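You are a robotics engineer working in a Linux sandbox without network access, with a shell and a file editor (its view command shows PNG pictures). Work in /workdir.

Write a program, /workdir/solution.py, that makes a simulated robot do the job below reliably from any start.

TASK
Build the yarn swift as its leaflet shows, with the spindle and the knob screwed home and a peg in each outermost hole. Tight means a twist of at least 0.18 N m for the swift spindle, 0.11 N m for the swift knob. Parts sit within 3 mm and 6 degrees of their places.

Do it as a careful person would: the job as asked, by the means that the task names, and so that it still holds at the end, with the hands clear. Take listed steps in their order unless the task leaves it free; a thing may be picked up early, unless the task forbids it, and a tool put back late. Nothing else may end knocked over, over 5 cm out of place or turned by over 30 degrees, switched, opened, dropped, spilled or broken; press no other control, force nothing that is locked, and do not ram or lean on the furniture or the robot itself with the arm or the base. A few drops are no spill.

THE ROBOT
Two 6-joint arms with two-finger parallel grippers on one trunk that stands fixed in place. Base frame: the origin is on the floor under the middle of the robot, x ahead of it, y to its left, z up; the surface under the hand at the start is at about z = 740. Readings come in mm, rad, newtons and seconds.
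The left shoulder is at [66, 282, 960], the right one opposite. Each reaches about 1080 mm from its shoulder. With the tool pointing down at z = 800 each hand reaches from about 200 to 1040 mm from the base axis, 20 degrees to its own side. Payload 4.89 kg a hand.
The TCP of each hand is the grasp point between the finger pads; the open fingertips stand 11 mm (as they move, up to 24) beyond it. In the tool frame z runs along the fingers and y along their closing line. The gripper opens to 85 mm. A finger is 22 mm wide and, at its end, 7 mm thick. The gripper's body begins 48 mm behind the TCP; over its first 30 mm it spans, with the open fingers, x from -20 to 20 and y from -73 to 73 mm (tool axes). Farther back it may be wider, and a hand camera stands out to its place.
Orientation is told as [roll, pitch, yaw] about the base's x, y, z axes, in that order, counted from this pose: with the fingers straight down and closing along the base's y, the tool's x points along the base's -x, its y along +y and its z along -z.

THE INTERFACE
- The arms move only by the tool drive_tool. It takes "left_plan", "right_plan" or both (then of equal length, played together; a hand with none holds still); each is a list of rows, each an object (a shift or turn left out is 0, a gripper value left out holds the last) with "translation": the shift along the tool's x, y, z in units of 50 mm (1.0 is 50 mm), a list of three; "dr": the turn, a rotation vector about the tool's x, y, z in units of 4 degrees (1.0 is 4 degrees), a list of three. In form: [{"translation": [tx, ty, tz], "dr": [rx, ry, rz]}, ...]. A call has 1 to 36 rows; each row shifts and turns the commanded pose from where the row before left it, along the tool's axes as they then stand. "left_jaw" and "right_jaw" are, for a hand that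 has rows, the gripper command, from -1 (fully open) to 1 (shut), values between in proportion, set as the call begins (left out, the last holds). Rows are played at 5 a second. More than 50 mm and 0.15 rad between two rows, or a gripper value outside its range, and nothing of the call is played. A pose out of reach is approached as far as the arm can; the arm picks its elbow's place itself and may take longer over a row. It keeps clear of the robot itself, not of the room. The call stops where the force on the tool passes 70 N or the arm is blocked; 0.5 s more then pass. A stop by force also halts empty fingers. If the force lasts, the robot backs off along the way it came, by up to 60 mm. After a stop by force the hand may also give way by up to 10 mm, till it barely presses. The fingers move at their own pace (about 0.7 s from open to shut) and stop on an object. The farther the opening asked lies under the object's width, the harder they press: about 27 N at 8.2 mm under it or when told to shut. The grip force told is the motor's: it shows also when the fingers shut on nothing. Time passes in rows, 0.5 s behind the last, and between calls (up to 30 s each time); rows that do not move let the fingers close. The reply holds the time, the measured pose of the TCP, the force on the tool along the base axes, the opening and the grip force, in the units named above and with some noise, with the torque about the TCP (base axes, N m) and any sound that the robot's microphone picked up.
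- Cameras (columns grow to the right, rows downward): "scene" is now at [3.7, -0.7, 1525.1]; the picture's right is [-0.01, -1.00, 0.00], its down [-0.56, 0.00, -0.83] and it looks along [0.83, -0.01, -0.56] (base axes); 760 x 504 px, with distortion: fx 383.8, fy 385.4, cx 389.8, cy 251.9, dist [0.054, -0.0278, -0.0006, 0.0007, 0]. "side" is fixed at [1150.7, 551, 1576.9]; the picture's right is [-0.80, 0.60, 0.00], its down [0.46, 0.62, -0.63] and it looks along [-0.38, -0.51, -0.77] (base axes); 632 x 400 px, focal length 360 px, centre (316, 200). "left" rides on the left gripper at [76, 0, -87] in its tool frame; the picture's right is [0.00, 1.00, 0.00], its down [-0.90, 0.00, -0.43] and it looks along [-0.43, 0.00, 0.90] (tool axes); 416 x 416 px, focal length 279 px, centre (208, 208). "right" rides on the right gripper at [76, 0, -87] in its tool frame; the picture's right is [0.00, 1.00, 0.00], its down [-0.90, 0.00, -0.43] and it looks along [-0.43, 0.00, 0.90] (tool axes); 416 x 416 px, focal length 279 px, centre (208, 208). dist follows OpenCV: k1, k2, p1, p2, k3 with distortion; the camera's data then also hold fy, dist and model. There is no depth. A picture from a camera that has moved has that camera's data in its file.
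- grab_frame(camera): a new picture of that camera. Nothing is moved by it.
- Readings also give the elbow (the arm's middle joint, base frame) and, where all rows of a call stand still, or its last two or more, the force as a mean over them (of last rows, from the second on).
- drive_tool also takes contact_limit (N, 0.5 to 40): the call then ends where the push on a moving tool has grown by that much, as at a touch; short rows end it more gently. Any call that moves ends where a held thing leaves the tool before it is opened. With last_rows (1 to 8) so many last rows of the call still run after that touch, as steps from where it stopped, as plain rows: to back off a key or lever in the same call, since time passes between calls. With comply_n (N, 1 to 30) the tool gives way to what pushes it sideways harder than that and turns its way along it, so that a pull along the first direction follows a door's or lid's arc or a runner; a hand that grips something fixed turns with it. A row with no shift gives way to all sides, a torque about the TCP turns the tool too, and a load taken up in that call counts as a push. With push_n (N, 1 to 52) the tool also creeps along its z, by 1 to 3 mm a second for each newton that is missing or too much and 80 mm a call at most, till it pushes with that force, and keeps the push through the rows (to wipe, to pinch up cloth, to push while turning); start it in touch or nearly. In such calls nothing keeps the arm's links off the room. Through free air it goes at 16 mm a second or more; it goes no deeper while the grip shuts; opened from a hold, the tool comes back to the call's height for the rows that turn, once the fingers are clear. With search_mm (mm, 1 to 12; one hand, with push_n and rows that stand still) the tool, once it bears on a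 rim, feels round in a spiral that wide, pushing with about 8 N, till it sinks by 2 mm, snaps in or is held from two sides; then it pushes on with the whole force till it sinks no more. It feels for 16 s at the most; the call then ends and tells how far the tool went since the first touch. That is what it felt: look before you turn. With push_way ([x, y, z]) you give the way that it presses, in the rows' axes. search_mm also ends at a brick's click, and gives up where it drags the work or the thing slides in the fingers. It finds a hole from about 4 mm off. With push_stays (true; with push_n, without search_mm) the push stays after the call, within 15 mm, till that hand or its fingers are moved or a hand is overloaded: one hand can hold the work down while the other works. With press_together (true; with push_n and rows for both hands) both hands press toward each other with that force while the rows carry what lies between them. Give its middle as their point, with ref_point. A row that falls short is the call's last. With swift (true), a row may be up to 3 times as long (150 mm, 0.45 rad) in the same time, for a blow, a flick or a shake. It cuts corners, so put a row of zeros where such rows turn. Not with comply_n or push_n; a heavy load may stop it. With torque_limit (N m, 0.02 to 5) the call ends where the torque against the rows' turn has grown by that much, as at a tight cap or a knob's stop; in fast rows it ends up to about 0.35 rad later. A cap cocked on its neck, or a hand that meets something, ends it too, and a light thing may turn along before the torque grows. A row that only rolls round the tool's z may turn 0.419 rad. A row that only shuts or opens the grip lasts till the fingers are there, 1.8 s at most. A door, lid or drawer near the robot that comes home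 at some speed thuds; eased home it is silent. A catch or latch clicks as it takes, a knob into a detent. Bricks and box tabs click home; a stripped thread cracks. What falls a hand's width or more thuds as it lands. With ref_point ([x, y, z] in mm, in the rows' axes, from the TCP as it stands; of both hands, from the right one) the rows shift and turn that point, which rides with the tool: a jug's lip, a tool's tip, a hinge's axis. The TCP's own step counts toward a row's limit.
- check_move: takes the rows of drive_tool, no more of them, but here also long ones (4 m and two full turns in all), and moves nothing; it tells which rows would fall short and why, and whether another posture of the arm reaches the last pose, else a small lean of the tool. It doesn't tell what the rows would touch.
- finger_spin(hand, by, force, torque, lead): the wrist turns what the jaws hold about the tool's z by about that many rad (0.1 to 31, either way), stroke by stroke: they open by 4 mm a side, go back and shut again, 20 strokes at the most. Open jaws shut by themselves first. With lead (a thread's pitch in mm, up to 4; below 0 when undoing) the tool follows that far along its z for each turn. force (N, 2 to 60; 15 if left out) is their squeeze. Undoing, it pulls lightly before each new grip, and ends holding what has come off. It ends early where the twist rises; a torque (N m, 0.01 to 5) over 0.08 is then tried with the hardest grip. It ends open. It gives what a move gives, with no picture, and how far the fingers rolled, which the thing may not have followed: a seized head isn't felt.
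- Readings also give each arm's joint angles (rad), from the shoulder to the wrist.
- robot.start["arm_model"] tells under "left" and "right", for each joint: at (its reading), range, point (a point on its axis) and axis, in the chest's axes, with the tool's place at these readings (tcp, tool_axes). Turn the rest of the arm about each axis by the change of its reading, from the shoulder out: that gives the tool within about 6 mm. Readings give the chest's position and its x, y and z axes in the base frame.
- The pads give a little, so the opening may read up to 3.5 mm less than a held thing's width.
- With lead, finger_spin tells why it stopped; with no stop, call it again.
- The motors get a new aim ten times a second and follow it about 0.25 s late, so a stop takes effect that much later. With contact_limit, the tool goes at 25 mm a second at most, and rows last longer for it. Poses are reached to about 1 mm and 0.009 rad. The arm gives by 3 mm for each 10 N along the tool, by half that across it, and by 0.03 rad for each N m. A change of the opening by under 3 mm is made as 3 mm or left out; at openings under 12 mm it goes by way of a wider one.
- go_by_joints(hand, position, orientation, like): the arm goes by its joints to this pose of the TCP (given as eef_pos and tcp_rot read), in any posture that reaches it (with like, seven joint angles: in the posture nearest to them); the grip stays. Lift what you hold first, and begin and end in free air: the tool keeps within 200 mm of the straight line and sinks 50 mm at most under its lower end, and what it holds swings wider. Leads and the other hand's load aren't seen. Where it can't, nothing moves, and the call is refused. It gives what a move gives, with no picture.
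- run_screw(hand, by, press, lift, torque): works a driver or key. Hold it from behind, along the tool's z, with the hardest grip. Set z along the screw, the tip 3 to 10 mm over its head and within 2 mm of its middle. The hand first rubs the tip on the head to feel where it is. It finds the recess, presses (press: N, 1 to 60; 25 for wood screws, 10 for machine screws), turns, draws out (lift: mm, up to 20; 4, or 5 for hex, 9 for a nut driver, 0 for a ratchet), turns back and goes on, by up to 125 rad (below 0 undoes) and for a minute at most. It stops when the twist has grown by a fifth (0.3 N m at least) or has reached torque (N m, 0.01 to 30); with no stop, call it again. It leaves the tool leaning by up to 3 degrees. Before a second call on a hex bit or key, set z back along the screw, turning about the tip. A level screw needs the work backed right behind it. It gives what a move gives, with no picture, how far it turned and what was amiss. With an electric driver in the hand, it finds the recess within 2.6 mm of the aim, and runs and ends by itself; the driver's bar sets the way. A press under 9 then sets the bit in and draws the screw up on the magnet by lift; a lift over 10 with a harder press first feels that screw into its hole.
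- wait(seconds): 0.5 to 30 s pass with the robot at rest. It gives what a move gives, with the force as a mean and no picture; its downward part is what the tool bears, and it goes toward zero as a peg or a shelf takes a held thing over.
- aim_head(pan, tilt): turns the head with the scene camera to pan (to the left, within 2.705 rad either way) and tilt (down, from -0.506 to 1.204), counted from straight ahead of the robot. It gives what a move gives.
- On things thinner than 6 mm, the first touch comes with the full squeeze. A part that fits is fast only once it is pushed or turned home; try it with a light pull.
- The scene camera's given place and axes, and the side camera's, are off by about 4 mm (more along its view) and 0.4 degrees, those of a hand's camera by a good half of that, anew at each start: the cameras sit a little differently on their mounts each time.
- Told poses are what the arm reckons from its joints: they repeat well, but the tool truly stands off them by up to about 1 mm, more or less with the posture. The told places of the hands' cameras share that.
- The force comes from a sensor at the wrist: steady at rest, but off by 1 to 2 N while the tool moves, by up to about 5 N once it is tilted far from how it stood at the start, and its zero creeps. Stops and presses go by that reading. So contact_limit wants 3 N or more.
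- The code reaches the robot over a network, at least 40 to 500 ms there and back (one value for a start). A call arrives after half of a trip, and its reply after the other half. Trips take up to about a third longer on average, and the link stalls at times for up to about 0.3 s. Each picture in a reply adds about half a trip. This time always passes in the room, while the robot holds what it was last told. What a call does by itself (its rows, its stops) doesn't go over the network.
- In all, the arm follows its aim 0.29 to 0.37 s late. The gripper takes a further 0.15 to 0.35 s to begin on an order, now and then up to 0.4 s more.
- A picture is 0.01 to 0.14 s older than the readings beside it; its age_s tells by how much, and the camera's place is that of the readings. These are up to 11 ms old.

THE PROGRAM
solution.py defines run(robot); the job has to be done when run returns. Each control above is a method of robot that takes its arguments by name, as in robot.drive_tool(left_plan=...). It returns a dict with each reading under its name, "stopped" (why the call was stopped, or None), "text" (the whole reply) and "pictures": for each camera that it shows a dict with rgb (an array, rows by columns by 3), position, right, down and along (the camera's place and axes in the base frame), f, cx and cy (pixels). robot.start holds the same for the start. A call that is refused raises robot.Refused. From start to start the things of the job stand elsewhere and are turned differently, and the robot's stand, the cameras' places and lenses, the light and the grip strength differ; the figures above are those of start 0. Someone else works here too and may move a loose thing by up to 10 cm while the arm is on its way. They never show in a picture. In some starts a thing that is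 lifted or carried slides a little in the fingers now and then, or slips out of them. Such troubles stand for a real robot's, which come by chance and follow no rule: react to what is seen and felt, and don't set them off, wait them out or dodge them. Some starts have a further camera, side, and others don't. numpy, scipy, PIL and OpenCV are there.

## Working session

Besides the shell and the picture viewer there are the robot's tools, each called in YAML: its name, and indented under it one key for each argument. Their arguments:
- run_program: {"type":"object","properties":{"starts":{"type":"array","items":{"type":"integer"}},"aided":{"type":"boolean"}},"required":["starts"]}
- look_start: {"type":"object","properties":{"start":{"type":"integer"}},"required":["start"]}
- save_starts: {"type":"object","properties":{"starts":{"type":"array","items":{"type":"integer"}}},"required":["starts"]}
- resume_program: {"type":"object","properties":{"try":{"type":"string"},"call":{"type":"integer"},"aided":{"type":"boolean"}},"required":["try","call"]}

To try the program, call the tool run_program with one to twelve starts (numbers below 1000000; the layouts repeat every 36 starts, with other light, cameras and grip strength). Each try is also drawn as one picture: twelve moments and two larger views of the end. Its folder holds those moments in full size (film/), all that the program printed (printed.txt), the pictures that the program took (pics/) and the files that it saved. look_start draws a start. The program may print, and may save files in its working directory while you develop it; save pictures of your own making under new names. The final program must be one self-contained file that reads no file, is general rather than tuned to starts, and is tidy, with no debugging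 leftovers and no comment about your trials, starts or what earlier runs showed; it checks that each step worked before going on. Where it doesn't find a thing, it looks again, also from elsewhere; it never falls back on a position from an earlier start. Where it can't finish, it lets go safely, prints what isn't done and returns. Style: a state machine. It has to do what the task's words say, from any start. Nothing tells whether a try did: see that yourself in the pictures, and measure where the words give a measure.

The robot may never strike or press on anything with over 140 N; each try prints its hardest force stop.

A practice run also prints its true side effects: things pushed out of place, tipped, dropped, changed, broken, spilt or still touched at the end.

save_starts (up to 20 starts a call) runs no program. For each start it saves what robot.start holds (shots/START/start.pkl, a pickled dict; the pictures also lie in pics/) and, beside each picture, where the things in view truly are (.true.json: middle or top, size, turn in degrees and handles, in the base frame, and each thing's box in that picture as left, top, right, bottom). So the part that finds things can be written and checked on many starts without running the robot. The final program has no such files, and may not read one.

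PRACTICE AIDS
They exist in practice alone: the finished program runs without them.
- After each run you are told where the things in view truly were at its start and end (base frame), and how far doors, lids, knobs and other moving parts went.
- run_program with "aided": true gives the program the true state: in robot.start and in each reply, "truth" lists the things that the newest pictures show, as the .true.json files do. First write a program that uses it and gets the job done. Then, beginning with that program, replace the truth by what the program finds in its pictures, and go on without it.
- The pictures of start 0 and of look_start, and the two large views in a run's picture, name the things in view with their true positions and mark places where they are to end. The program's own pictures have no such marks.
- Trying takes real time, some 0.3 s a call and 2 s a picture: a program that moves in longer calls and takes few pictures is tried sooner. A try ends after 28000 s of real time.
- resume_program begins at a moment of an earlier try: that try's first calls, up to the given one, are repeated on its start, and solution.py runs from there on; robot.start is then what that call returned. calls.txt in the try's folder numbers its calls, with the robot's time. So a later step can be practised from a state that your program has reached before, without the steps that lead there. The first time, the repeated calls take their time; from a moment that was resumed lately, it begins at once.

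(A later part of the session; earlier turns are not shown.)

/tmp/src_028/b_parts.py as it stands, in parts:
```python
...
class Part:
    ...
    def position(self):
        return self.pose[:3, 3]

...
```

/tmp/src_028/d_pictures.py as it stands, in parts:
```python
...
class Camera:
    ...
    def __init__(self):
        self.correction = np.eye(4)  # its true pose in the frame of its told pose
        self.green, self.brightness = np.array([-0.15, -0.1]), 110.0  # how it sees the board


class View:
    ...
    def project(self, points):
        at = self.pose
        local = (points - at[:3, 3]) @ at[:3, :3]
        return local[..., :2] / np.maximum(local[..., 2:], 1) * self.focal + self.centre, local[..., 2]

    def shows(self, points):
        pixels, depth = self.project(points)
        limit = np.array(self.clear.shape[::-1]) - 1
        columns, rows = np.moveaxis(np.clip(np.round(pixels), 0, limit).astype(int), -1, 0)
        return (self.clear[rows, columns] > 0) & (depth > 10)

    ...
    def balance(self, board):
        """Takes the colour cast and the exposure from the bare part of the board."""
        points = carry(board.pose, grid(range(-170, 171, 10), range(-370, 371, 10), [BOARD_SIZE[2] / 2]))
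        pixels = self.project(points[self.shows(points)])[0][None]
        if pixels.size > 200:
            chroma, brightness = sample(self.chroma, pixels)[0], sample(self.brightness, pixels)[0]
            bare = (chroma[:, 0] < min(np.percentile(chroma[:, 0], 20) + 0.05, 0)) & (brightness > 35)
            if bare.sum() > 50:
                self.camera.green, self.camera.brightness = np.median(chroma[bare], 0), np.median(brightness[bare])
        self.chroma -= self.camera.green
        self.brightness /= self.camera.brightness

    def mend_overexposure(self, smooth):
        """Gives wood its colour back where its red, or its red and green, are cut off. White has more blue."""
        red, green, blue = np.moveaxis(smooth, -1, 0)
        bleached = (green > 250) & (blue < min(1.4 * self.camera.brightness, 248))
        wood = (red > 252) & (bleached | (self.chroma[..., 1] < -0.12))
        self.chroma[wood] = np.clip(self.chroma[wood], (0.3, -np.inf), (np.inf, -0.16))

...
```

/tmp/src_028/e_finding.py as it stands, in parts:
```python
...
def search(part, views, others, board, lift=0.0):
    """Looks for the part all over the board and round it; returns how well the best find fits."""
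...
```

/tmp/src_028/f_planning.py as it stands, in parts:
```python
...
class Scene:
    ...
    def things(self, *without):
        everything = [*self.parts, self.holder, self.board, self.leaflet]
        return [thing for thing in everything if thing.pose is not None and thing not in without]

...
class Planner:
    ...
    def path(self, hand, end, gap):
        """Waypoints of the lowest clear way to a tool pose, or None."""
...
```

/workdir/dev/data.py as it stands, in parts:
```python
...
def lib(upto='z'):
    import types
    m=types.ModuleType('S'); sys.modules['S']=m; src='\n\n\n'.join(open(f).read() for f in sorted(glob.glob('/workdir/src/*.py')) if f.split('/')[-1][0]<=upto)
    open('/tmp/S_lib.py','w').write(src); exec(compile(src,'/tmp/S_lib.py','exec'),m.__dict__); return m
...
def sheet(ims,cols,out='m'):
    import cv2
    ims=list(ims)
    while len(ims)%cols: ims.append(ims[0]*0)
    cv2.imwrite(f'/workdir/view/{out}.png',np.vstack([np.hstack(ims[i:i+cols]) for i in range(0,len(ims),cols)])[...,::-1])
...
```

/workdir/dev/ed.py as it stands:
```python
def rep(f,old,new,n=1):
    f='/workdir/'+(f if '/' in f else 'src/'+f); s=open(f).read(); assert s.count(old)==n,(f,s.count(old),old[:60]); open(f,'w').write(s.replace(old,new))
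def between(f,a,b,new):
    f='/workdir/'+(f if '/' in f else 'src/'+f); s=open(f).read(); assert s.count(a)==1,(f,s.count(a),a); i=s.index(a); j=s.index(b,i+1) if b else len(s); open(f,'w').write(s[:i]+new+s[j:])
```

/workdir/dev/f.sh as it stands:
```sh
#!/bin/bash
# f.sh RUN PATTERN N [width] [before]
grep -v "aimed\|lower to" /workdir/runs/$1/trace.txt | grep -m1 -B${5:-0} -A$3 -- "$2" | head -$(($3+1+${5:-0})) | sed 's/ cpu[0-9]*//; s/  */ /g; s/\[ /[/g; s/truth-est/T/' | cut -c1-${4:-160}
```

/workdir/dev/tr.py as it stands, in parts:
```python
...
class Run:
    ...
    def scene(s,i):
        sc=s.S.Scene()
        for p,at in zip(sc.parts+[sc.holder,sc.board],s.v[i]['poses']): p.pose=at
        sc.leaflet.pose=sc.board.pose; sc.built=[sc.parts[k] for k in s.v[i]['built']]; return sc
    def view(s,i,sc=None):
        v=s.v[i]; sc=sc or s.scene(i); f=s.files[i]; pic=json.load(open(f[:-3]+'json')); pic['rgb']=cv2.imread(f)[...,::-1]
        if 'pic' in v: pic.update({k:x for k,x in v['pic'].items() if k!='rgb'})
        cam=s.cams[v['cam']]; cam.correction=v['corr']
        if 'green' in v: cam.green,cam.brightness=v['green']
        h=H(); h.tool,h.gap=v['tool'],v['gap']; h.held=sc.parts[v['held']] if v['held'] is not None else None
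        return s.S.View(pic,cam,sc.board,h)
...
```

run_program:
  starts: [73,93,99,102,103,104,105,111,113,116,117,119]
  aided: true

```text
start 73: the program ran to its end; ended at 1295 s after 434 calls; force stops 0; side effects: none; picture: runs/028_start73/film.png
truly, at the start (base frame, mm): swift foot middle [732.0, 108.0, 758.0], turned 179.0 degrees; cross foot middle [799.0, -175.0, 758.0], turned 2.0 degrees; nylon washer middle [705.0, 230.0, 753.0], turned -24.0 degrees; nylon washer middle [867.0, 229.0, 753.0], turned -180.0 degrees; swift arm middle [780.0, 334.0, 757.0], turned 2.0 degrees; swift arm middle [778.0, 409.0, 757.0], turned 2.0 degrees; yarn peg middle [752.0, -257.0, 806.0], turned -88.0 degrees; yarn peg middle [802.0, -255.0, 806.0], turned -88.0 degrees; yarn peg middle [851.0, -253.0, 806.0], turned -88.0 degrees; yarn peg middle [901.0, -252.0, 806.0], turned -88.0 degrees; swift spindle middle [830.0, -73.0, 764.0], turned 176.0 degrees; swift knob middle [594.0, -75.0, 755.0], turned -84.0 degrees; peg holder middle [802.0, -255.0, 760.0], turned -88.0 degrees
truly, at the end (base frame, mm): swift foot middle [743.0, 57.0, 758.0], turned 167.0 degrees; cross foot middle [742.0, 57.0, 758.0], turned 77.0 degrees; nylon washer middle [743.0, 57.0, 801.0], turned -45.0 degrees; nylon washer middle [743.0, 57.0, 825.0], turned 164.0 degrees; swift arm middle [742.0, 57.0, 813.0], turned -14.0 degrees; swift arm middle [743.0, 57.0, 813.0], turned -104.0 degrees; yarn peg middle [780.0, 207.0, 856.0], turned -57.0 degrees; yarn peg middle [705.0, -94.0, 856.0], turned -77.0 degrees; yarn peg middle [592.0, 95.0, 856.0], turned -52.0 degrees; yarn peg middle [893.0, 19.0, 856.0], turned -66.0 degrees; swift spindle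 middle [743.0, 57.0, 796.0], turned -69.0 degrees; swift knob middle [743.0, 57.0, 841.0], turned 36.0 degrees; peg holder middle [802.0, -256.0, 760.0], turned -88.0 degrees
The yarn swift is built.

start 93: the program ran to its end; ended at 1087 s after 401 calls; force stops 0; side effects: none; picture: runs/028_start93/film.png
truly, at the start (base frame, mm): swift foot middle [789.0, 121.0, 758.0], turned 171.0 degrees; cross foot middle [785.0, -85.0, 758.0], turned 0.0 degrees; nylon washer middle [666.0, 8.0, 753.0], turned -42.0 degrees; nylon washer middle [938.0, 310.0, 753.0], turned -132.0 degrees; swift arm middle [775.0, 417.0, 757.0], turned -174.0 degrees; swift arm middle [785.0, 500.0, 757.0], turned 0.0 degrees; yarn peg middle [735.0, -165.0, 806.0], turned -90.0 degrees; yarn peg middle [785.0, -165.0, 806.0], turned -90.0 degrees; yarn peg middle [835.0, -165.0, 806.0], turned -90.0 degrees; yarn peg middle [885.0, -165.0, 806.0], turned -90.0 degrees; swift spindle middle [680.0, -269.0, 755.0], turned 59.0 degrees; swift knob middle [736.0, 262.0, 760.0], turned -38.0 degrees; yarn swift project board middle [785.0, 170.0, 744.0], turned -90.0 degrees; peg holder middle [785.0, -165.0, 760.0], turned -90.0 degrees
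truly, at the end (base frame, mm): swift foot middle [738.0, 131.0, 758.0], turned -150.0 degrees; cross foot middle [738.0, 131.0, 758.0], turned -60.0 degrees; nylon washer middle [738.0, 131.0, 801.0], turned -27.0 degrees; nylon washer middle [738.0, 131.0, 825.0], turned -147.0 degrees; swift arm middle [738.0, 131.0, 813.0], turned -151.0 degrees; swift arm middle [739.0, 131.0, 813.0], turned -60.0 degrees; yarn peg middle [873.0, 207.0, 856.0], turned -63.0 degrees; yarn peg middle [815.0, -3.0, 856.0], turned -81.0 degrees; yarn peg middle [603.0, 55.0, 856.0], turned -67.0 degrees; yarn peg middle [662.0, 266.0, 856.0], turned -61.0 degrees; swift spindle middle [738.0, 131.0, 796.0], turned -2.0 degrees; swift knob middle [738.0, 131.0, 841.0], turned -39.0 degrees
The yarn swift is built.

start 99: the program ran to its end; ended at 1332 s after 457 calls; force stops 0; side effects: none; picture: runs/028_start99/film.png
truly, at the start (base frame, mm): swift foot middle [820.0, 170.0, 758.0], turned -5.0 degrees; cross foot middle [835.0, -135.0, 758.0], turned 0.0 degrees; nylon washer middle [785.0, 521.0, 744.0], turned -1.0 degrees; nylon washer middle [900.0, 66.0, 753.0], turned -44.0 degrees; swift arm middle [835.0, 375.0, 757.0], turned 0.0 degrees; swift arm middle [835.0, 450.0, 757.0], turned 0.0 degrees; yarn peg middle [785.0, -215.0, 806.0], turned -90.0 degrees; yarn peg middle [835.0, -215.0, 806.0], turned -90.0 degrees; yarn peg middle [885.0, -215.0, 806.0], turned -90.0 degrees; yarn peg middle [935.0, -215.0, 806.0], turned -90.0 degrees; swift spindle middle [708.0, -269.0, 755.0], turned 115.0 degrees; swift knob middle [706.0, 38.0, 760.0], turned 7.0 degrees; peg holder middle [835.0, -215.0, 760.0], turned -90.0 degrees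; yarn swift project board middle [835.0, 120.0, 744.0], turned -90.0 degrees
truly, at the end (base frame, mm): swift foot middle [789.0, 141.0, 758.0], turned 16.0 degrees; cross foot middle [789.0, 141.0, 758.0], turned 105.0 degrees; nylon washer middle [789.0, 141.0, 825.0], turned -25.0 degrees; nylon washer middle [789.0, 141.0, 801.0], turned -37.0 degrees; swift arm middle [789.0, 141.0, 813.0], turned 14.0 degrees; swift arm middle [789.0, 141.0, 813.0], turned -76.0 degrees; yarn peg middle [939.0, 179.0, 856.0], turned -67.0 degrees; yarn peg middle [750.0, 291.0, 856.0], turned -59.0 degrees; yarn peg middle [828.0, -9.0, 856.0], turned -66.0 degrees; yarn peg middle [639.0, 102.0, 856.0], turned -63.0 degrees; swift spindle middle [789.0, 141.0, 796.0], turned 61.0 degrees; swift knob middle [789.0, 141.0, 841.0], turned 18.0 degrees
Setback while trying to put on the lower washer: the washer is not where it was
The yarn swift is built.

start 102: the program ran to its end; ended at 1085 s after 408 calls; force stops 0; side effects: none; picture: runs/028_start102/film.png
truly, at the start (base frame, mm): swift foot middle [824.0, 56.0, 758.0], turned 48.0 degrees; cross foot middle [801.0, -228.0, 758.0], turned 1.0 degrees; nylon washer middle [679.0, 112.0, 753.0], turned 157.0 degrees; nylon washer middle [850.0, 222.0, 753.0], turned 82.0 degrees; swift arm middle [793.0, 282.0, 757.0], turned 1.0 degrees; swift arm middle [792.0, 357.0, 757.0], turned 1.0 degrees; yarn peg middle [753.0, -309.0, 806.0], turned -89.0 degrees; yarn peg middle [803.0, -308.0, 806.0], turned -89.0 degrees; yarn peg middle [853.0, -307.0, 806.0], turned -89.0 degrees; yarn peg middle [903.0, -306.0, 806.0], turned -89.0 degrees; swift spindle middle [936.0, -396.0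, 755.0], turned 82.0 degrees; swift knob middle [714.0, -162.0, 760.0], turned -131.0 degrees; peg holder middle [803.0, -308.0, 760.0], turned -89.0 degrees; yarn swift project board middle [797.0, 27.0, 744.0], turned -89.0 degrees
truly, at the end (base frame, mm): swift foot middle [730.0, -32.0, 758.0], turned 46.0 degrees; cross foot middle [731.0, -32.0, 758.0], turned -43.0 degrees; nylon washer middle [731.0, -32.0, 801.0], turned 147.0 degrees; nylon washer middle [730.0, -32.0, 825.0], turned 65.0 degrees; swift arm middle [730.0, -32.0, 813.0], turned 46.0 degrees; swift arm middle [730.0, -32.0, 813.0], turned -43.0 degrees; yarn peg middle [618.0, 75.0, 856.0], turned -51.0 degrees; yarn peg middle [843.0, -139.0, 856.0], turned -74.0 degrees; yarn peg middle [837.0, 80.0, 856.0], turned -63.0 degrees; yarn peg middle [623.0, -144.0, 856.0], turned -67.0 degrees; swift spindle middle [730.0, -32.0, 796.0], turned -76.0 degrees; swift knob middle [730.0, -32.0, 841.0], turned -124.0 degrees; peg holder middle [803.0, -308.0, 760.0], turned -89.0 degrees
The yarn swift is built.

start 103: the program ran to its end; ended at 1175 s after 426 calls; force stops 0; side effects: none; picture: runs/028_start103/film.png
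truly, at the start (base frame, mm): swift foot middle [811.0, 127.0, 758.0], turned -41.0 degrees; cross foot middle [799.0, -85.0, 758.0], turned 1.0 degrees; nylon washer middle [777.0, 367.0, 753.0], turned -101.0 degrees; nylon washer middle [957.0, 258.0, 753.0], turned 132.0 degrees; swift arm middle [792.0, 425.0, 757.0], turned 1.0 degrees; swift arm middle [791.0, 500.0, 757.0], turned 1.0 degrees; yarn peg middle [750.0, -165.0, 806.0], turned -89.0 degrees; yarn peg middle [800.0, -165.0, 806.0], turned -89.0 degrees; yarn peg middle [850.0, -164.0, 806.0], turned -89.0 degrees; yarn peg middle [900.0, -163.0, 806.0], turned -89.0 degrees; swift spindle middle [607.0, -9.0, 755.0], turned -49.0 degrees; swift knob middle [655.0, 131.0, 760.0], turned -39.0 degrees; peg holder middle [800.0, -165.0, 760.0], turned -89.0 degrees
truly, at the end (base frame, mm): swift foot middle [759.0, 108.0, 758.0], turned -59.0 degrees; cross foot middle [759.0, 108.0, 758.0], turned 32.0 degrees; nylon washer middle [759.0, 108.0, 825.0], turned -117.0 degrees; nylon washer middle [759.0, 108.0, 801.0], turned 122.0 degrees; swift arm middle [759.0, 109.0, 813.0], turned -59.0 degrees; swift arm middle [759.0, 109.0, 813.0], turned 31.0 degrees; yarn peg middle [891.0, 189.0, 856.0], turned -63.0 degrees; yarn peg middle [679.0, 242.0, 856.0], turned -59.0 degrees; yarn peg middle [838.0, -24.0, 856.0], turned -77.0 degrees; yarn peg middle [626.0, 29.0, 856.0], turned -65.0 degrees; swift spindle middle [759.0, 108.0, 796.0], turned -40.0 degrees; swift knob middle [759.0, 108.0, 841.0], turned -41.0 degrees
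The yarn swift is built.

start 104: the program ran to its end; ended at 1574 s after 580 calls; force stops 0; side effects: none; picture: runs/028_start104/film.png
truly, at the start (base frame, mm): swift foot middle [821.0, 101.0, 758.0], turned 76.0 degrees; cross foot middle [789.0, -178.0, 758.0], turned 0.0 degrees; nylon washer middle [604.0, 2.0, 751.0], turned 51.0 degrees; nylon washer middle [910.0, 166.0, 753.0], turned -173.0 degrees; swift arm middle [792.0, 332.0, 757.0], turned 0.0 degrees; swift arm middle [793.0, 407.0, 757.0], turned 0.0 degrees; yarn peg middle [738.0, -258.0, 806.0], turned -90.0 degrees; yarn peg middle [788.0, -258.0, 806.0], turned -90.0 degrees; yarn peg middle [838.0, -259.0, 806.0], turned -90.0 degrees; yarn peg middle [888.0, -259.0, 806.0], turned -90.0 degrees; swift spindle middle [691.0, -92.0, 763.0], turned -7.0 degrees; swift knob middle [622.0, 140.0, 760.0], turned -164.0 degrees; peg holder middle [788.0, -258.0, 760.0], turned -90.0 degrees; yarn swift project board middle [791.0, 77.0, 744.0], turned -90.0 degrees
truly, at the end (base frame, mm): swift foot middle [758.0, 155.0, 758.0], turned 45.0 degrees; cross foot middle [758.0, 155.0, 758.0], turned -45.0 degrees; nylon washer middle [758.0, 155.0, 801.0], turned 70.0 degrees; nylon washer middle [758.0, 155.0, 825.0], turned -179.0 degrees; swift arm middle [757.0, 155.0, 813.0], turned 46.0 degrees; swift arm middle [758.0, 155.0, 813.0], turned -44.0 degrees; yarn peg middle [866.0, 266.0, 856.0], turned -55.0 degrees; yarn peg middle [647.0, 264.0, 856.0], turned -59.0 degrees; yarn peg middle [869.0, 47.0, 856.0], turned -72.0 degrees; yarn peg middle [649.0, 45.0, 856.0], turned -60.0 degrees; swift spindle middle [758.0, 155.0, 796.0], turned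 -44.0 degrees; swift knob middle [758.0, 155.0, 841.0], turned -168.0 degrees; peg holder middle [789.0, -258.0, 760.0], turned -90.0 degrees
Setback while trying to lay the cross foot into it: the cross foot does not go into its place
The yarn swift is built.

start 105: the program ran to its end; ended at 1225 s after 421 calls; force stops 0; side effects: none; picture: runs/028_start105/film.png
truly, at the start (base frame, mm): swift foot middle [777.0, 174.0, 758.0], turned -5.0 degrees; cross foot middle [785.0, -185.0, 758.0], turned 0.0 degrees; nylon washer middle [814.0, 267.0, 753.0], turned 18.0 degrees; nylon washer middle [959.0, -58.0, 753.0], turned 59.0 degrees; swift arm middle [785.0, 325.0, 757.0], turned 0.0 degrees; swift arm middle [785.0, 400.0, 757.0], turned 0.0 degrees; yarn peg middle [735.0, -265.0, 806.0], turned -90.0 degrees; yarn peg middle [785.0, -265.0, 806.0], turned -90.0 degrees; yarn peg middle [835.0, -265.0, 806.0], turned -90.0 degrees; yarn peg middle [885.0, -265.0, 806.0], turned -90.0 degrees; swift spindle middle [634.0, 1.0, 764.0], turned 159.0 degrees; swift knob middle [756.0, 106.0, 760.0], turned -115.0 degrees; peg holder middle [785.0, -265.0, 760.0], turned -90.0 degrees; yarn swift project board middle [785.0, 70.0, 744.0], turned -90.0 degrees
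truly, at the end (base frame, mm): swift foot middle [766.0, -11.0, 758.0], turned -45.0 degrees; cross foot middle [766.0, -11.0, 758.0], turned 45.0 degrees; nylon washer middle [766.0, -11.0, 825.0], turned 0.0 degrees; nylon washer middle [766.0, -11.0, 801.0], turned 60.0 degrees; swift arm middle [766.0, -11.0, 813.0], turned -47.0 degrees; swift arm middle [766.0, -11.0, 813.0], turned 43.0 degrees; yarn peg middle [659.0, 101.0, 856.0], turned -55.0 degrees; yarn peg middle [872.0, -124.0, 856.0], turned -83.0 degrees; yarn peg middle [653.0, -118.0, 856.0], turned -80.0 degrees; yarn peg middle [878.0, 95.0, 856.0], turned -61.0 degrees; swift spindle middle [766.0, -11.0, 796.0], turned 148.0 degrees; swift knob middle [766.0, -11.0, 841.0], turned -126.0 degrees; peg holder middle [785.0, -265.0, 760.0], turned -90.0 degrees
The yarn swift is built.

start 111: the program ran to its end; ended at 1314 s after 453 calls; force stops 0; side effects: none; picture: runs/028_start111/film.png
truly, at the start (base frame, mm): swift foot middle [743.0, -43.0, 758.0], turned 29.0 degrees; cross foot middle [786.0, -167.0, 758.0], turned 1.0 degrees; nylon washer middle [708.0, 171.0, 753.0], turned -12.0 degrees; nylon washer middle [879.0, 209.0, 753.0], turned 18.0 degrees; swift arm middle [777.0, 343.0, 757.0], turned 1.0 degrees; swift arm middle [775.0, 418.0, 757.0], turned 1.0 degrees; yarn peg middle [738.0, -248.0, 806.0], turned -89.0 degrees; yarn peg middle [788.0, -247.0, 806.0], turned -89.0 degrees; yarn peg middle [838.0, -246.0, 806.0], turned -89.0 degrees; yarn peg middle [888.0, -245.0, 806.0], turned -89.0 degrees; swift spindle middle [816.0, -426.0, 755.0], turned -80.0 degrees; swift knob middle [650.0, 176.0, 760.0], turned -86.0 degrees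; peg holder middle [788.0, -247.0, 760.0], turned -89.0 degrees; yarn swift project board middle [781.0, 88.0, 744.0], turned -89.0 degrees
truly, at the end (base frame, mm): swift foot middle [715.0, 6.0, 758.0], turned 45.0 degrees; cross foot middle [715.0, 6.0, 758.0], turned -44.0 degrees; nylon washer middle [715.0, 6.0, 825.0], turned -20.0 degrees; nylon washer middle [715.0, 6.0, 801.0], turned -2.0 degrees; swift arm middle [715.0, 6.0, 813.0], turned 44.0 degrees; swift arm middle [715.0, 6.0, 813.0], turned -46.0 degrees; yarn peg middle [825.0, 115.0, 856.0], turned -59.0 degrees; yarn peg middle [604.0, -102.0, 856.0], turned -74.0 degrees; yarn peg middle [606.0, 117.0, 856.0], turned -52.0 degrees; yarn peg middle [823.0, -104.0, 856.0], turned -71.0 degrees; swift spindle middle [715.0, 6.0, 796.0], turned 169.0 degrees; swift knob middle [715.0, 6.0, 841.0], turned -95.0 degrees; peg holder middle [788.0, -247.0, 760.0], turned -89.0 degrees
Setback while trying to lay the cross foot into it: the cross foot is not where it was
The yarn swift is built.

start 113: the program ran to its end; ended at 1415 s after 470 calls; force stops 0; side effects: none; picture: runs/028_start113/film.png
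truly, at the start (base frame, mm): swift foot middle [800.0, 105.0, 758.0], turned -94.0 degrees; cross foot middle [799.0, -224.0, 758.0], turned 0.0 degrees; nylon washer middle [610.0, 32.0, 750.0], turned 150.0 degrees; nylon washer middle [953.0, 141.0, 753.0], turned 14.0 degrees; swift arm middle [795.0, 286.0, 757.0], turned 0.0 degrees; swift arm middle [794.0, 361.0, 757.0], turned 0.0 degrees; yarn peg middle [750.0, -305.0, 806.0], turned -90.0 degrees; yarn peg middle [800.0, -304.0, 806.0], turned -90.0 degrees; yarn peg middle [850.0, -304.0, 806.0], turned -90.0 degrees; yarn peg middle [900.0, -304.0, 806.0], turned -90.0 degrees; swift spindle middle [778.0, -363.0, 755.0], turned 93.0 degrees; swift knob middle [743.0, -86.0, 760.0], turned -33.0 degrees; peg holder middle [800.0, -304.0, 760.0], turned -90.0 degrees; yarn swift project board middle [797.0, 31.0, 744.0], turned -90.0 degrees
truly, at the end (base frame, mm): swift foot middle [800.0, 105.0, 758.0], turned -94.0 degrees; cross foot middle [799.0, -224.0, 758.0], turned 0.0 degrees; nylon washer middle [610.0, 32.0, 750.0], turned 150.0 degrees; nylon washer middle [953.0, 141.0, 753.0], turned 14.0 degrees; swift arm middle [795.0, 286.0, 757.0], turned 0.0 degrees; swift arm middle [794.0, 361.0, 757.0], turned 0.0 degrees; yarn peg middle [750.0, -305.0, 806.0], turned -90.0 degrees; yarn peg middle [800.0, -304.0, 806.0], turned -90.0 degrees; yarn peg middle [850.0, -304.0, 806.0], turned -90.0 degrees; yarn peg middle [900.0, -304.0, 806.0], turned -90.0 degrees; swift spindle middle [778.0, -363.0, 755.0], turned 93.0 degrees; swift knob middle [743.0, -86.0, 760.0], turned -33.0 degrees; peg holder middle [800.0, -304.0, 760.0], turned -90.0 degrees
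Setback while trying to find the parts: the spindle is nowhere to be seen
Setback while trying to find the parts: the spindle is nowhere to be seen
Setback while trying to find the parts: the washer is nowhere to be seen
Setback while trying to find the parts: the peg is nowhere to be seen
Setback while trying to find the parts: the peg is nowhere to be seen
Setback while trying to find the parts: the spindle is nowhere to be seen
Setback while trying to find the parts: the spindle is nowhere to be seen
Setback while trying to find the parts: the washer is nowhere to be seen
Not done: find the parts; choose a place on the board; lay down the swift foot; lay the cross foot into it; stand the spindle in the feet; screw the spindle home; put on the lower washer; put on the lower arm; put on the upper arm; put on the upper washer; start the knob on the spindle; screw the knob home; stand a peg in each outermost hole; check the swift.

start 116: the program ran to its end; ended at 1272 s after 465 calls; force stops 0; side effects: none; picture: runs/028_start116/film.png
truly, at the start (base frame, mm): swift foot middle [872.0, -23.0, 758.0], turned -153.0 degrees; cross foot middle [845.0, -246.0, 758.0], turned 2.0 degrees; nylon washer middle [734.0, 90.0, 753.0], turned 160.0 degrees; nylon washer middle [892.0, 160.0, 753.0], turned 117.0 degrees; swift arm middle [826.0, 264.0, 757.0], turned 2.0 degrees; swift arm middle [823.0, 339.0, 757.0], turned 2.0 degrees; yarn peg middle [798.0, -328.0, 806.0], turned -88.0 degrees; yarn peg middle [848.0, -326.0, 806.0], turned -88.0 degrees; yarn peg middle [898.0, -324.0, 806.0], turned -88.0 degrees; yarn peg middle [948.0, -322.0, 806.0], turned -88.0 degrees; swift spindle middle [900.0, -422.0, 754.0], turned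 -106.0 degrees; swift knob middle [672.0, -36.0, 760.0], turned -145.0 degrees; peg holder middle [848.0, -326.0, 760.0], turned -88.0 degrees
truly, at the end (base frame, mm): swift foot middle [768.0, -30.0, 758.0], turned -133.0 degrees; cross foot middle [768.0, -30.0, 758.0], turned -42.0 degrees; nylon washer middle [768.0, -31.0, 801.0], turned 159.0 degrees; nylon washer middle [768.0, -30.0, 825.0], turned 104.0 degrees; swift arm middle [768.0, -30.0, 813.0], turned 47.0 degrees; swift arm middle [768.0, -30.0, 813.0], turned -43.0 degrees; yarn peg middle [655.0, 76.0, 856.0], turned -47.0 degrees; yarn peg middle [874.0, 83.0, 856.0], turned -54.0 degrees; yarn peg middle [662.0, -143.0, 856.0], turned -74.0 degrees; yarn peg middle [881.0, -136.0, 856.0], turned -68.0 degrees; swift spindle middle [768.0, -30.0, 796.0], turned -131.0 degrees; swift knob middle [768.0, -30.0, 841.0], turned -145.0 degrees
Setback while trying to put on the lower arm: the arm slipped out of the fingers
The yarn swift is built.

start 117: the program ran to its end; ended at 1345 s after 424 calls; force stops 0; side effects: none; picture: runs/028_start117/film.png
truly, at the start (base frame, mm): swift foot middle [796.0, 201.0, 758.0], turned -18.0 degrees; cross foot middle [797.0, -104.0, 758.0], turned 0.0 degrees; nylon washer middle [622.0, 354.0, 753.0], turned 95.0 degrees; nylon washer middle [947.0, 85.0, 753.0], turned -75.0 degrees; swift arm middle [795.0, 406.0, 757.0], turned 0.0 degrees; swift arm middle [795.0, 481.0, 757.0], turned 0.0 degrees; yarn peg middle [747.0, -185.0, 806.0], turned -90.0 degrees; yarn peg middle [797.0, -184.0, 806.0], turned -90.0 degrees; yarn peg middle [847.0, -184.0, 806.0], turned -90.0 degrees; yarn peg middle [897.0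, -184.0, 806.0], turned -90.0 degrees; swift spindle middle [728.0, -271.0, 755.0], turned -77.0 degrees; swift knob middle [685.0, 35.0, 760.0], turned 58.0 degrees; yarn swift project board middle [796.0, 151.0, 744.0], turned -90.0 degrees; peg holder middle [797.0, -184.0, 760.0], turned -90.0 degrees
truly, at the end (base frame, mm): swift foot middle [748.0, 143.0, 758.0], turned 15.0 degrees; cross foot middle [748.0, 143.0, 758.0], turned 105.0 degrees; nylon washer middle [748.0, 143.0, 825.0], turned -70.0 degrees; swift arm middle [748.0, 143.0, 813.0], turned 16.0 degrees; swift arm middle [748.0, 143.0, 813.0], turned -74.0 degrees; yarn peg middle [897.0, 186.0, 856.0], turned -63.0 degrees; yarn peg middle [706.0, 292.0, 856.0], turned -51.0 degrees; yarn peg middle [599.0, 101.0, 856.0], turned -56.0 degrees; yarn peg middle [791.0, -6.0, 856.0], turned -69.0 degrees; swift spindle middle [748.0, 143.0, 796.0], turned -155.0 degrees; swift knob middle [748.0, 143.0, 841.0], turned 80.0 degrees
The yarn swift is built.

start 119: the program ran to its end; ended at 1321 s after 458 calls; force stops 0; side effects: none; picture: runs/028_start119/film.png
truly, at the start (base frame, mm): swift foot middle [876.0, -6.0, 758.0], turned -89.0 degrees; cross foot middle [844.0, -229.0, 758.0], turned 2.0 degrees; nylon washer middle [678.0, 118.0, 753.0], turned 82.0 degrees; nylon washer middle [955.0, 13.0, 753.0], turned -35.0 degrees; swift arm middle [829.0, 281.0, 757.0], turned 2.0 degrees; swift arm middle [827.0, 356.0, 757.0], turned 2.0 degrees; yarn peg middle [796.0, -310.0, 806.0], turned -88.0 degrees; yarn peg middle [846.0, -309.0, 806.0], turned -88.0 degrees; yarn peg middle [896.0, -308.0, 806.0], turned -88.0 degrees; yarn peg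 middle [946.0, -306.0, 806.0], turned -88.0 degrees; swift spindle middle [745.0, 30.0, 764.0], turned -115.0 degrees; swift knob middle [722.0, -108.0, 760.0], turned -171.0 degrees; peg holder middle [846.0, -309.0, 760.0], turned -88.0 degrees; yarn swift project board middle [836.0, 26.0, 744.0], turned -88.0 degrees
truly, at the end (base frame, mm): swift foot middle [786.0, 62.0, 758.0], turned -74.0 degrees; cross foot middle [787.0, 62.0, 758.0], turned 16.0 degrees; nylon washer middle [787.0, 61.0, 801.0], turned 82.0 degrees; nylon washer middle [786.0, 62.0, 825.0], turned -38.0 degrees; swift arm middle [786.0, 62.0, 813.0], turned -75.0 degrees; swift arm middle [786.0, 62.0, 813.0], turned 15.0 degrees; yarn peg middle [746.0, 212.0, 856.0], turned -47.0 degrees; yarn peg middle [826.0, -88.0, 856.0], turned -76.0 degrees; yarn peg middle [636.0, 21.0, 856.0], turned -55.0 degrees; yarn peg middle [936.0, 102.0, 856.0], turned -71.0 degrees; swift spindle middle [786.0, 62.0, 796.0], turned -48.0 degrees; swift knob middle [786.0, 62.0, 841.0], turned -159.0 degrees
Setback while trying to put on the lower arm: the arm slipped out of the fingers
The yarn swift is built.
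```

```bash
cd /workdir; export OMP_NUM_THREADS=1 OPENBLAS_NUM_THREADS=1; head -5 runs/028_start113/trace.txt | cut -c1-200; grep "height_in_seat washer" runs/028_start117/trace.txt | cut -c1-150; dev/f.sh 028_start104 "== CROSS_FOOT" 12 170 | cut -c1-170;  grep -E "came down" runs/028_start104/trace.txt | awk '{printf "%s%s ", $(NF-1), $NF}'; cat > /tmp/t12.py <<'E'
import sys; sys.path.insert(0,'/workdir/dev')
import data,tr,numpy as np,cv2
S=data.lib(); np.set_printoptions(precision=2,suppress=True)
r=tr.Run(S,'028_start113'); ims=[]
for i in (0,3,9,10,11,12):
    v=r.view(i); ims.append(v.rgb.astype(np.uint8)); print(i,v.camera.green,v.camera.brightness)
data.sheet(ims,3)
E
python /tmp/t12.py
```

```text
[c0 v0 t0 cpu0] == SURVEY
[c22 v9 t32 cpu3] calibrated left [-0.5 -1.4  1.3] [ 0.   0.3 -0.1]
[c41 v18 t65 cpu5] calibrated right [-1.4  1.6  1.5] [-0.1 -0.  -0.2]
[c77 v34 t184 cpu180] SETBACK the spindle is nowhere to be seen
[c78 v34 t217 cpu180] == SURVEY
[c178 v55 t606 cpu77]  height_in_seat washer -1.1  | truth-est [ 1.1 -0.4 -0.1] tilt0 yaw69.0
[c248 v76 t768 cpu90]  height_in_seat washer -1.8  | truth-est [ 1.3 -1.   0.1] tilt0 yaw-70.0
[c62 v24 t132] == CROSS_FOOT
[c66 v26 t143] located cross foot [787.9 -179.7 758. ] tilt180.0 yaw-0.5 | T [1.1 1.7 0. ] tilt180 yaw0.0
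[c66 v26 t143] pick cross foot right lean0 cost2.7 open56 grip [-35. 0. 18.5] goal [760.5 156.3 761. ] tilt180.0 yaw-45.7
[c73 v27 t162] picked gap 40.4
[c77 v29 t169] grip change [0.2 0.2 -0. ] [0. 0.3 -0.5] score 0.75 | T [-0. 2.1 -40.1] tilt0 yaw44.0
[c77 v29 t169] swift 0.70 [761.4 155.6 758.3] tilt0.0 yaw44.3 | T [-0.4 2.4 -0.3] tilt0 yaw44.0
[c82 v29 t181] came down False 9.0
[c87 v31 t187] grip change [-0.5 0.1 -0.1] [0. 0. 0.] score 0.77 | T [-0.1 2. -39.9] tilt0 yaw45.0
[c87 v31 t187] swift 0.73 [761.1 156. 758.3] tilt0.0 yaw44.4 | T [-0.1 2. -0.3] tilt0 yaw45.0
[c92 v31 t200] came down False 8.8
[c97 v33 t206] grip change [0.3 0.2 0. ] [0. -0.1 0.1] score 0.75 | T [0.3 1.9 -39.3] tilt0 yaw45.0
[c97 v33 t206] swift 0.72 [760.5 155.8 758.1] tilt0.0 yaw44.6 | T [0.5 2.2 -0.1] tilt0 yaw45.0
[c101 v33 t216] came down False 9.1
False9.0 False8.8 False9.1 False9.1 False9.0 False15.6 False10.4 False11.6 False16.7 False10.7 False8.7 False17.4 False14.4 False9.0 True2.2 True-1.6 True-0.6 True-0.3 True2.4 True-0.0 True0.2 True-5.8 True-3.8 True-3.3 True-6.1 0 [-0.19 -0.1 ] 105.65288
3 [-0.19 -0.09] 107.96527
9 [-0.15 -0.1 ] 110.0
10 [-0.15 -0.1 ] 110.0
11 [-0.15 -0.1 ] 110.0
12 [-0.15 -0.1 ] 110.0
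```

View /workdir/view/m.png

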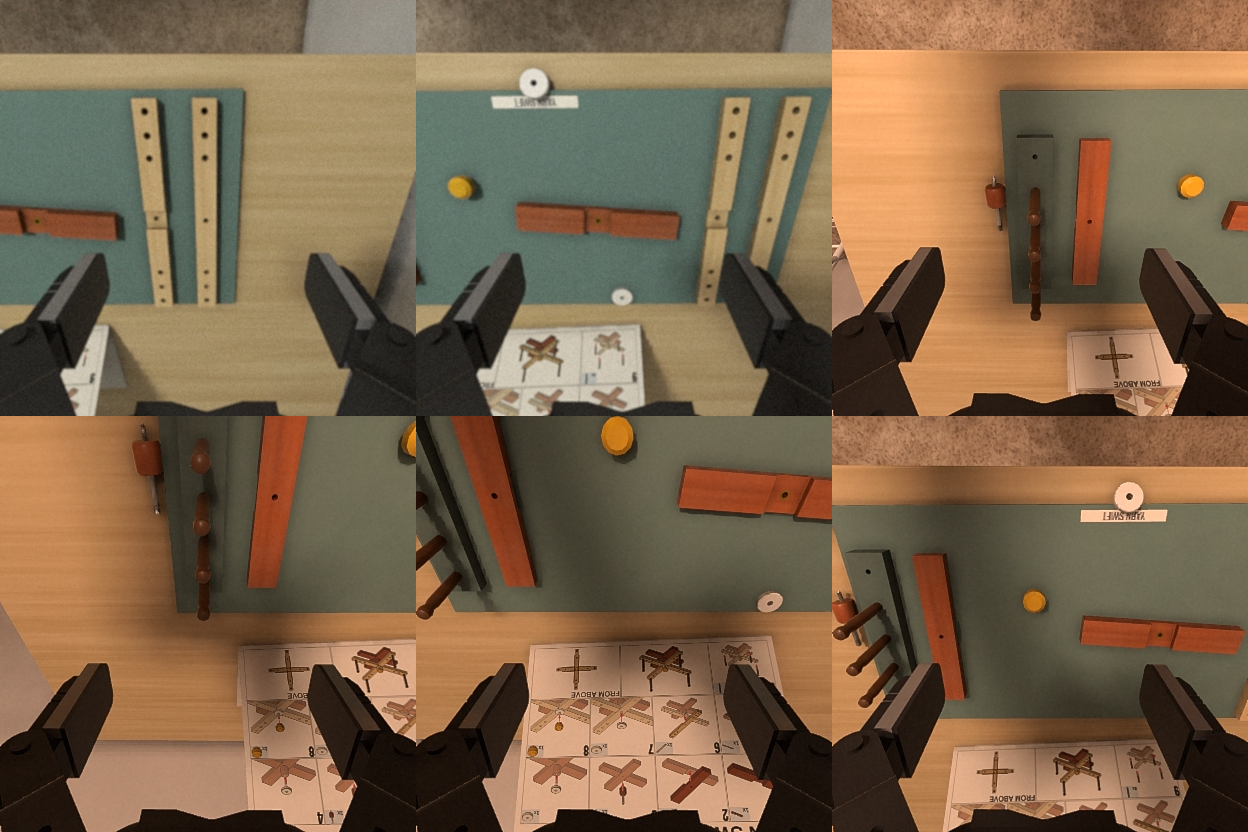

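```bash
cd /workdir/dev; export OMP_NUM_THREADS=1 OPENBLAS_NUM_THREADS=1; cat > /tmp/e1.py <<'E'
import sys; sys.path.insert(0,'/workdir/dev')
from ed import *
rep('d_pictures.py','''        self.green, self.brightness = np.array([-0.15, -0.1]), 110.0  # how it sees the board
''','''        self.green, self.brightness = np.array([-0.15, -0.1]), 110.0  # how it sees the board
        self.reddest = np.inf  # what is redder than this is not the board
''')
between('d_pictures.py','''            bare = (chroma[:, 0] < min(''','''    def mend_overexposure''','''            bare = (chroma[:, 0] < min(np.percentile(chroma[:, 0], 20) + 0.05, camera.reddest)) & (brightness > 35)
            if bare.sum() > 50:
                camera.green, camera.brightness = np.median(chroma[bare], 0), np.median(brightness[bare])
                camera.reddest = camera.green[0] + 0.12
        self.chroma -= camera.green
        self.brightness /= camera.brightness

''')
rep('d_pictures.py','''        pixels = self.project(points[self.shows(points)])[0][None]
''','''        camera, pixels = self.camera, self.project(points[self.shows(points)])[0][None]
''')
E
python /tmp/e1.py; cd ..; python - <<'E'
import sys,glob; sys.path.insert(0,'/workdir/dev')
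import data,tr,numpy as np,time
S=data.lib(); np.set_printoptions(precision=2,suppress=True)
r=tr.Run(S,'028_start113'); e=18; sc=r.scene(e); idx=[0,1,2,3,9,10,11,12]
for i in idx: r.v[i]['corr']=[v['corr'] for v in r.v[e:] if v['cam']==r.v[i]['cam']][0]
views=[r.view(i,sc) for i in idx]; print(r.cams['right'].green)
for p in sc.parts+[sc.holder]: p.pose=None
for p in sc.parts: print(p.name,'%.2f'%S.search(p,views,sc.things(sc.leaflet),sc.board),None if p.pose is None else p.position.round(),end='; ')
E
ls shots | wc -l; ls shots/* | head -20
```

```text
[ 0.04 -0.24]
swift foot 0.96 [ 800. -226.  758.]; cross foot 0.87 [800. 104. 758.]; arm 0.92 [795. 286. 757.]; arm 0.95 [794. 361. 757.]; peg 0.85 [ 750. -306.  807.]; peg 0.85 [ 800. -306.  807.]; peg 0.80 [ 850. -305.  807.]; peg 0.79 [ 900. -305.  807.]; spindle 0.81 [ 778. -365.  755.]; washer 0.89 [954. 141. 753.]; washer 0.75 [611.  31. 749.]; knob 0.88 [744. -87. 760.]; 36
shots/0:
pics
start.pkl

shots/1:
pics
start.pkl

shots/10:
pics
start.pkl

shots/11:
pics
start.pkl

shots/12:
pics
start.pkl
```

save_starts:
  starts: [200,201,202,203,204,205,206,207,208,209,210,211,212,213,214,215,216,217,218,219]

```text
shots/200: start.pkl, pics/000_scene.true.json, pics/000_right.true.json, pics/000_left.true.json, pics/000_side.true.json
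shots/201: start.pkl, pics/000_scene.true.json, pics/000_right.true.json, pics/000_left.true.json, pics/000_side.true.json
shots/202: start.pkl, pics/000_scene.true.json, pics/000_right.true.json, pics/000_left.true.json, pics/000_side.true.json
shots/203: start.pkl, pics/000_scene.true.json, pics/000_right.true.json, pics/000_left.true.json, pics/000_side.true.json
shots/204: start.pkl, pics/000_scene.true.json, pics/000_right.true.json, pics/000_left.true.json, pics/000_side.true.json
shots/205: start.pkl, pics/000_scene.true.json, pics/000_right.true.json, pics/000_left.true.json, pics/000_side.true.json
shots/206: start.pkl, pics/000_scene.true.json, pics/000_right.true.json, pics/000_left.true.json, pics/000_side.true.json
shots/207: start.pkl, pics/000_scene.true.json, pics/000_right.true.json, pics/000_left.true.json, pics/000_side.true.json
shots/208: start.pkl, pics/000_scene.true.json, pics/000_right.true.json, pics/000_left.true.json, pics/000_side.true.json
shots/209: start.pkl, pics/000_scene.true.json, pics/000_right.true.json, pics/000_left.true.json, pics/000_side.true.json
shots/210: start.pkl, pics/000_scene.true.json, pics/000_right.true.json, pics/000_left.true.json, pics/000_side.true.json
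shots/211: start.pkl, pics/000_scene.true.json, pics/000_right.true.json, pics/000_left.true.json, pics/000_side.true.json
shots/212: start.pkl, pics/000_scene.true.json, pics/000_right.true.json, pics/000_left.true.json, pics/000_side.true.json
shots/213: start.pkl, pics/000_scene.true.json, pics/000_right.true.json, pics/000_left.true.json, pics/000_side.true.json
shots/214: start.pkl, pics/000_scene.true.json, pics/000_right.true.json, pics/000_left.true.json, pics/000_side.true.json
shots/215: start.pkl, pics/000_scene.true.json, pics/000_right.true.json, pics/000_left.true.json, pics/000_side.true.json
shots/216: start.pkl, pics/000_scene.true.json, pics/000_right.true.json, pics/000_left.true.json, pics/000_side.true.json
shots/217: start.pkl, pics/000_scene.true.json, pics/000_right.true.json, pics/000_left.true.json, pics/000_side.true.json
shots/218: start.pkl, pics/000_scene.true.json, pics/000_right.true.json, pics/000_left.true.json, pics/000_side.true.json
shots/219: start.pkl, pics/000_scene.true.json, pics/000_right.true.json, pics/000_left.true.json, pics/000_side.true.json
```

save_starts:
  starts: [220,221,222,223,224,225,226,227,228,229,230,231,232,233,234,235,236,237,238,239]

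```text
shots/220: start.pkl, pics/000_scene.true.json, pics/000_right.true.json, pics/000_left.true.json, pics/000_side.true.json
shots/221: start.pkl, pics/000_scene.true.json, pics/000_right.true.json, pics/000_left.true.json, pics/000_side.true.json
shots/222: start.pkl, pics/000_scene.true.json, pics/000_right.true.json, pics/000_left.true.json, pics/000_side.true.json
shots/223: start.pkl, pics/000_scene.true.json, pics/000_right.true.json, pics/000_left.true.json, pics/000_side.true.json
shots/224: start.pkl, pics/000_scene.true.json, pics/000_right.true.json, pics/000_left.true.json, pics/000_side.true.json
shots/225: start.pkl, pics/000_scene.true.json, pics/000_right.true.json, pics/000_left.true.json, pics/000_side.true.json
shots/226: start.pkl, pics/000_scene.true.json, pics/000_right.true.json, pics/000_left.true.json, pics/000_side.true.json
shots/227: start.pkl, pics/000_scene.true.json, pics/000_right.true.json, pics/000_left.true.json, pics/000_side.true.json
shots/228: start.pkl, pics/000_scene.true.json, pics/000_right.true.json, pics/000_left.true.json, pics/000_side.true.json
shots/229: start.pkl, pics/000_scene.true.json, pics/000_right.true.json, pics/000_left.true.json, pics/000_side.true.json
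shots/230: start.pkl, pics/000_scene.true.json, pics/000_right.true.json, pics/000_left.true.json, pics/000_side.true.json
shots/231: start.pkl, pics/000_scene.true.json, pics/000_right.true.json, pics/000_left.true.json, pics/000_side.true.json
shots/232: start.pkl, pics/000_scene.true.json, pics/000_right.true.json, pics/000_left.true.json, pics/000_side.true.json
shots/233: start.pkl, pics/000_scene.true.json, pics/000_right.true.json, pics/000_left.true.json, pics/000_side.true.json
shots/234: start.pkl, pics/000_scene.true.json, pics/000_right.true.json, pics/000_left.true.json, pics/000_side.true.json
shots/235: start.pkl, pics/000_scene.true.json, pics/000_right.true.json, pics/000_left.true.json, pics/000_side.true.json
shots/236: start.pkl, pics/000_scene.true.json, pics/000_right.true.json, pics/000_left.true.json, pics/000_side.true.json
shots/237: start.pkl, pics/000_scene.true.json, pics/000_right.true.json, pics/000_left.true.json, pics/000_side.true.json
shots/238: start.pkl, pics/000_scene.true.json, pics/000_right.true.json, pics/000_left.true.json, pics/000_side.true.json
shots/239: start.pkl, pics/000_scene.true.json, pics/000_right.true.json, pics/000_left.true.json, pics/000_side.true.json
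```

save_starts:
  starts: [240,241,242,243,244,245,246,247,248,249,250,251,252,253,254,255,256,257,258,259]

```text
shots/240: start.pkl, pics/000_scene.true.json, pics/000_right.true.json, pics/000_left.true.json, pics/000_side.true.json
shots/241: start.pkl, pics/000_scene.true.json, pics/000_right.true.json, pics/000_left.true.json, pics/000_side.true.json
shots/242: start.pkl, pics/000_scene.true.json, pics/000_right.true.json, pics/000_left.true.json, pics/000_side.true.json
shots/243: start.pkl, pics/000_scene.true.json, pics/000_right.true.json, pics/000_left.true.json, pics/000_side.true.json
shots/244: start.pkl, pics/000_scene.true.json, pics/000_right.true.json, pics/000_left.true.json, pics/000_side.true.json
shots/245: start.pkl, pics/000_scene.true.json, pics/000_right.true.json, pics/000_left.true.json, pics/000_side.true.json
shots/246: start.pkl, pics/000_scene.true.json, pics/000_right.true.json, pics/000_left.true.json, pics/000_side.true.json
shots/247: start.pkl, pics/000_scene.true.json, pics/000_right.true.json, pics/000_left.true.json, pics/000_side.true.json
shots/248: start.pkl, pics/000_scene.true.json, pics/000_right.true.json, pics/000_left.true.json, pics/000_side.true.json
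shots/249: start.pkl, pics/000_scene.true.json, pics/000_right.true.json, pics/000_left.true.json, pics/000_side.true.json
shots/250: start.pkl, pics/000_scene.true.json, pics/000_right.true.json, pics/000_left.true.json, pics/000_side.true.json
shots/251: start.pkl, pics/000_scene.true.json, pics/000_right.true.json, pics/000_left.true.json, pics/000_side.true.json
shots/252: start.pkl, pics/000_scene.true.json, pics/000_right.true.json, pics/000_left.true.json, pics/000_side.true.json
shots/253: start.pkl, pics/000_scene.true.json, pics/000_right.true.json, pics/000_left.true.json, pics/000_side.true.json
shots/254: start.pkl, pics/000_scene.true.json, pics/000_right.true.json, pics/000_left.true.json, pics/000_side.true.json
shots/255: start.pkl, pics/000_scene.true.json, pics/000_right.true.json, pics/000_left.true.json, pics/000_side.true.json
shots/256: start.pkl, pics/000_scene.true.json, pics/000_right.true.json, pics/000_left.true.json, pics/000_side.true.json
shots/257: start.pkl, pics/000_scene.true.json, pics/000_right.true.json, pics/000_left.true.json, pics/000_side.true.json
shots/258: start.pkl, pics/000_scene.true.json, pics/000_right.true.json, pics/000_left.true.json, pics/000_side.true.json
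shots/259: start.pkl, pics/000_scene.true.json, pics/000_right.true.json, pics/000_left.true.json, pics/000_side.true.json
```

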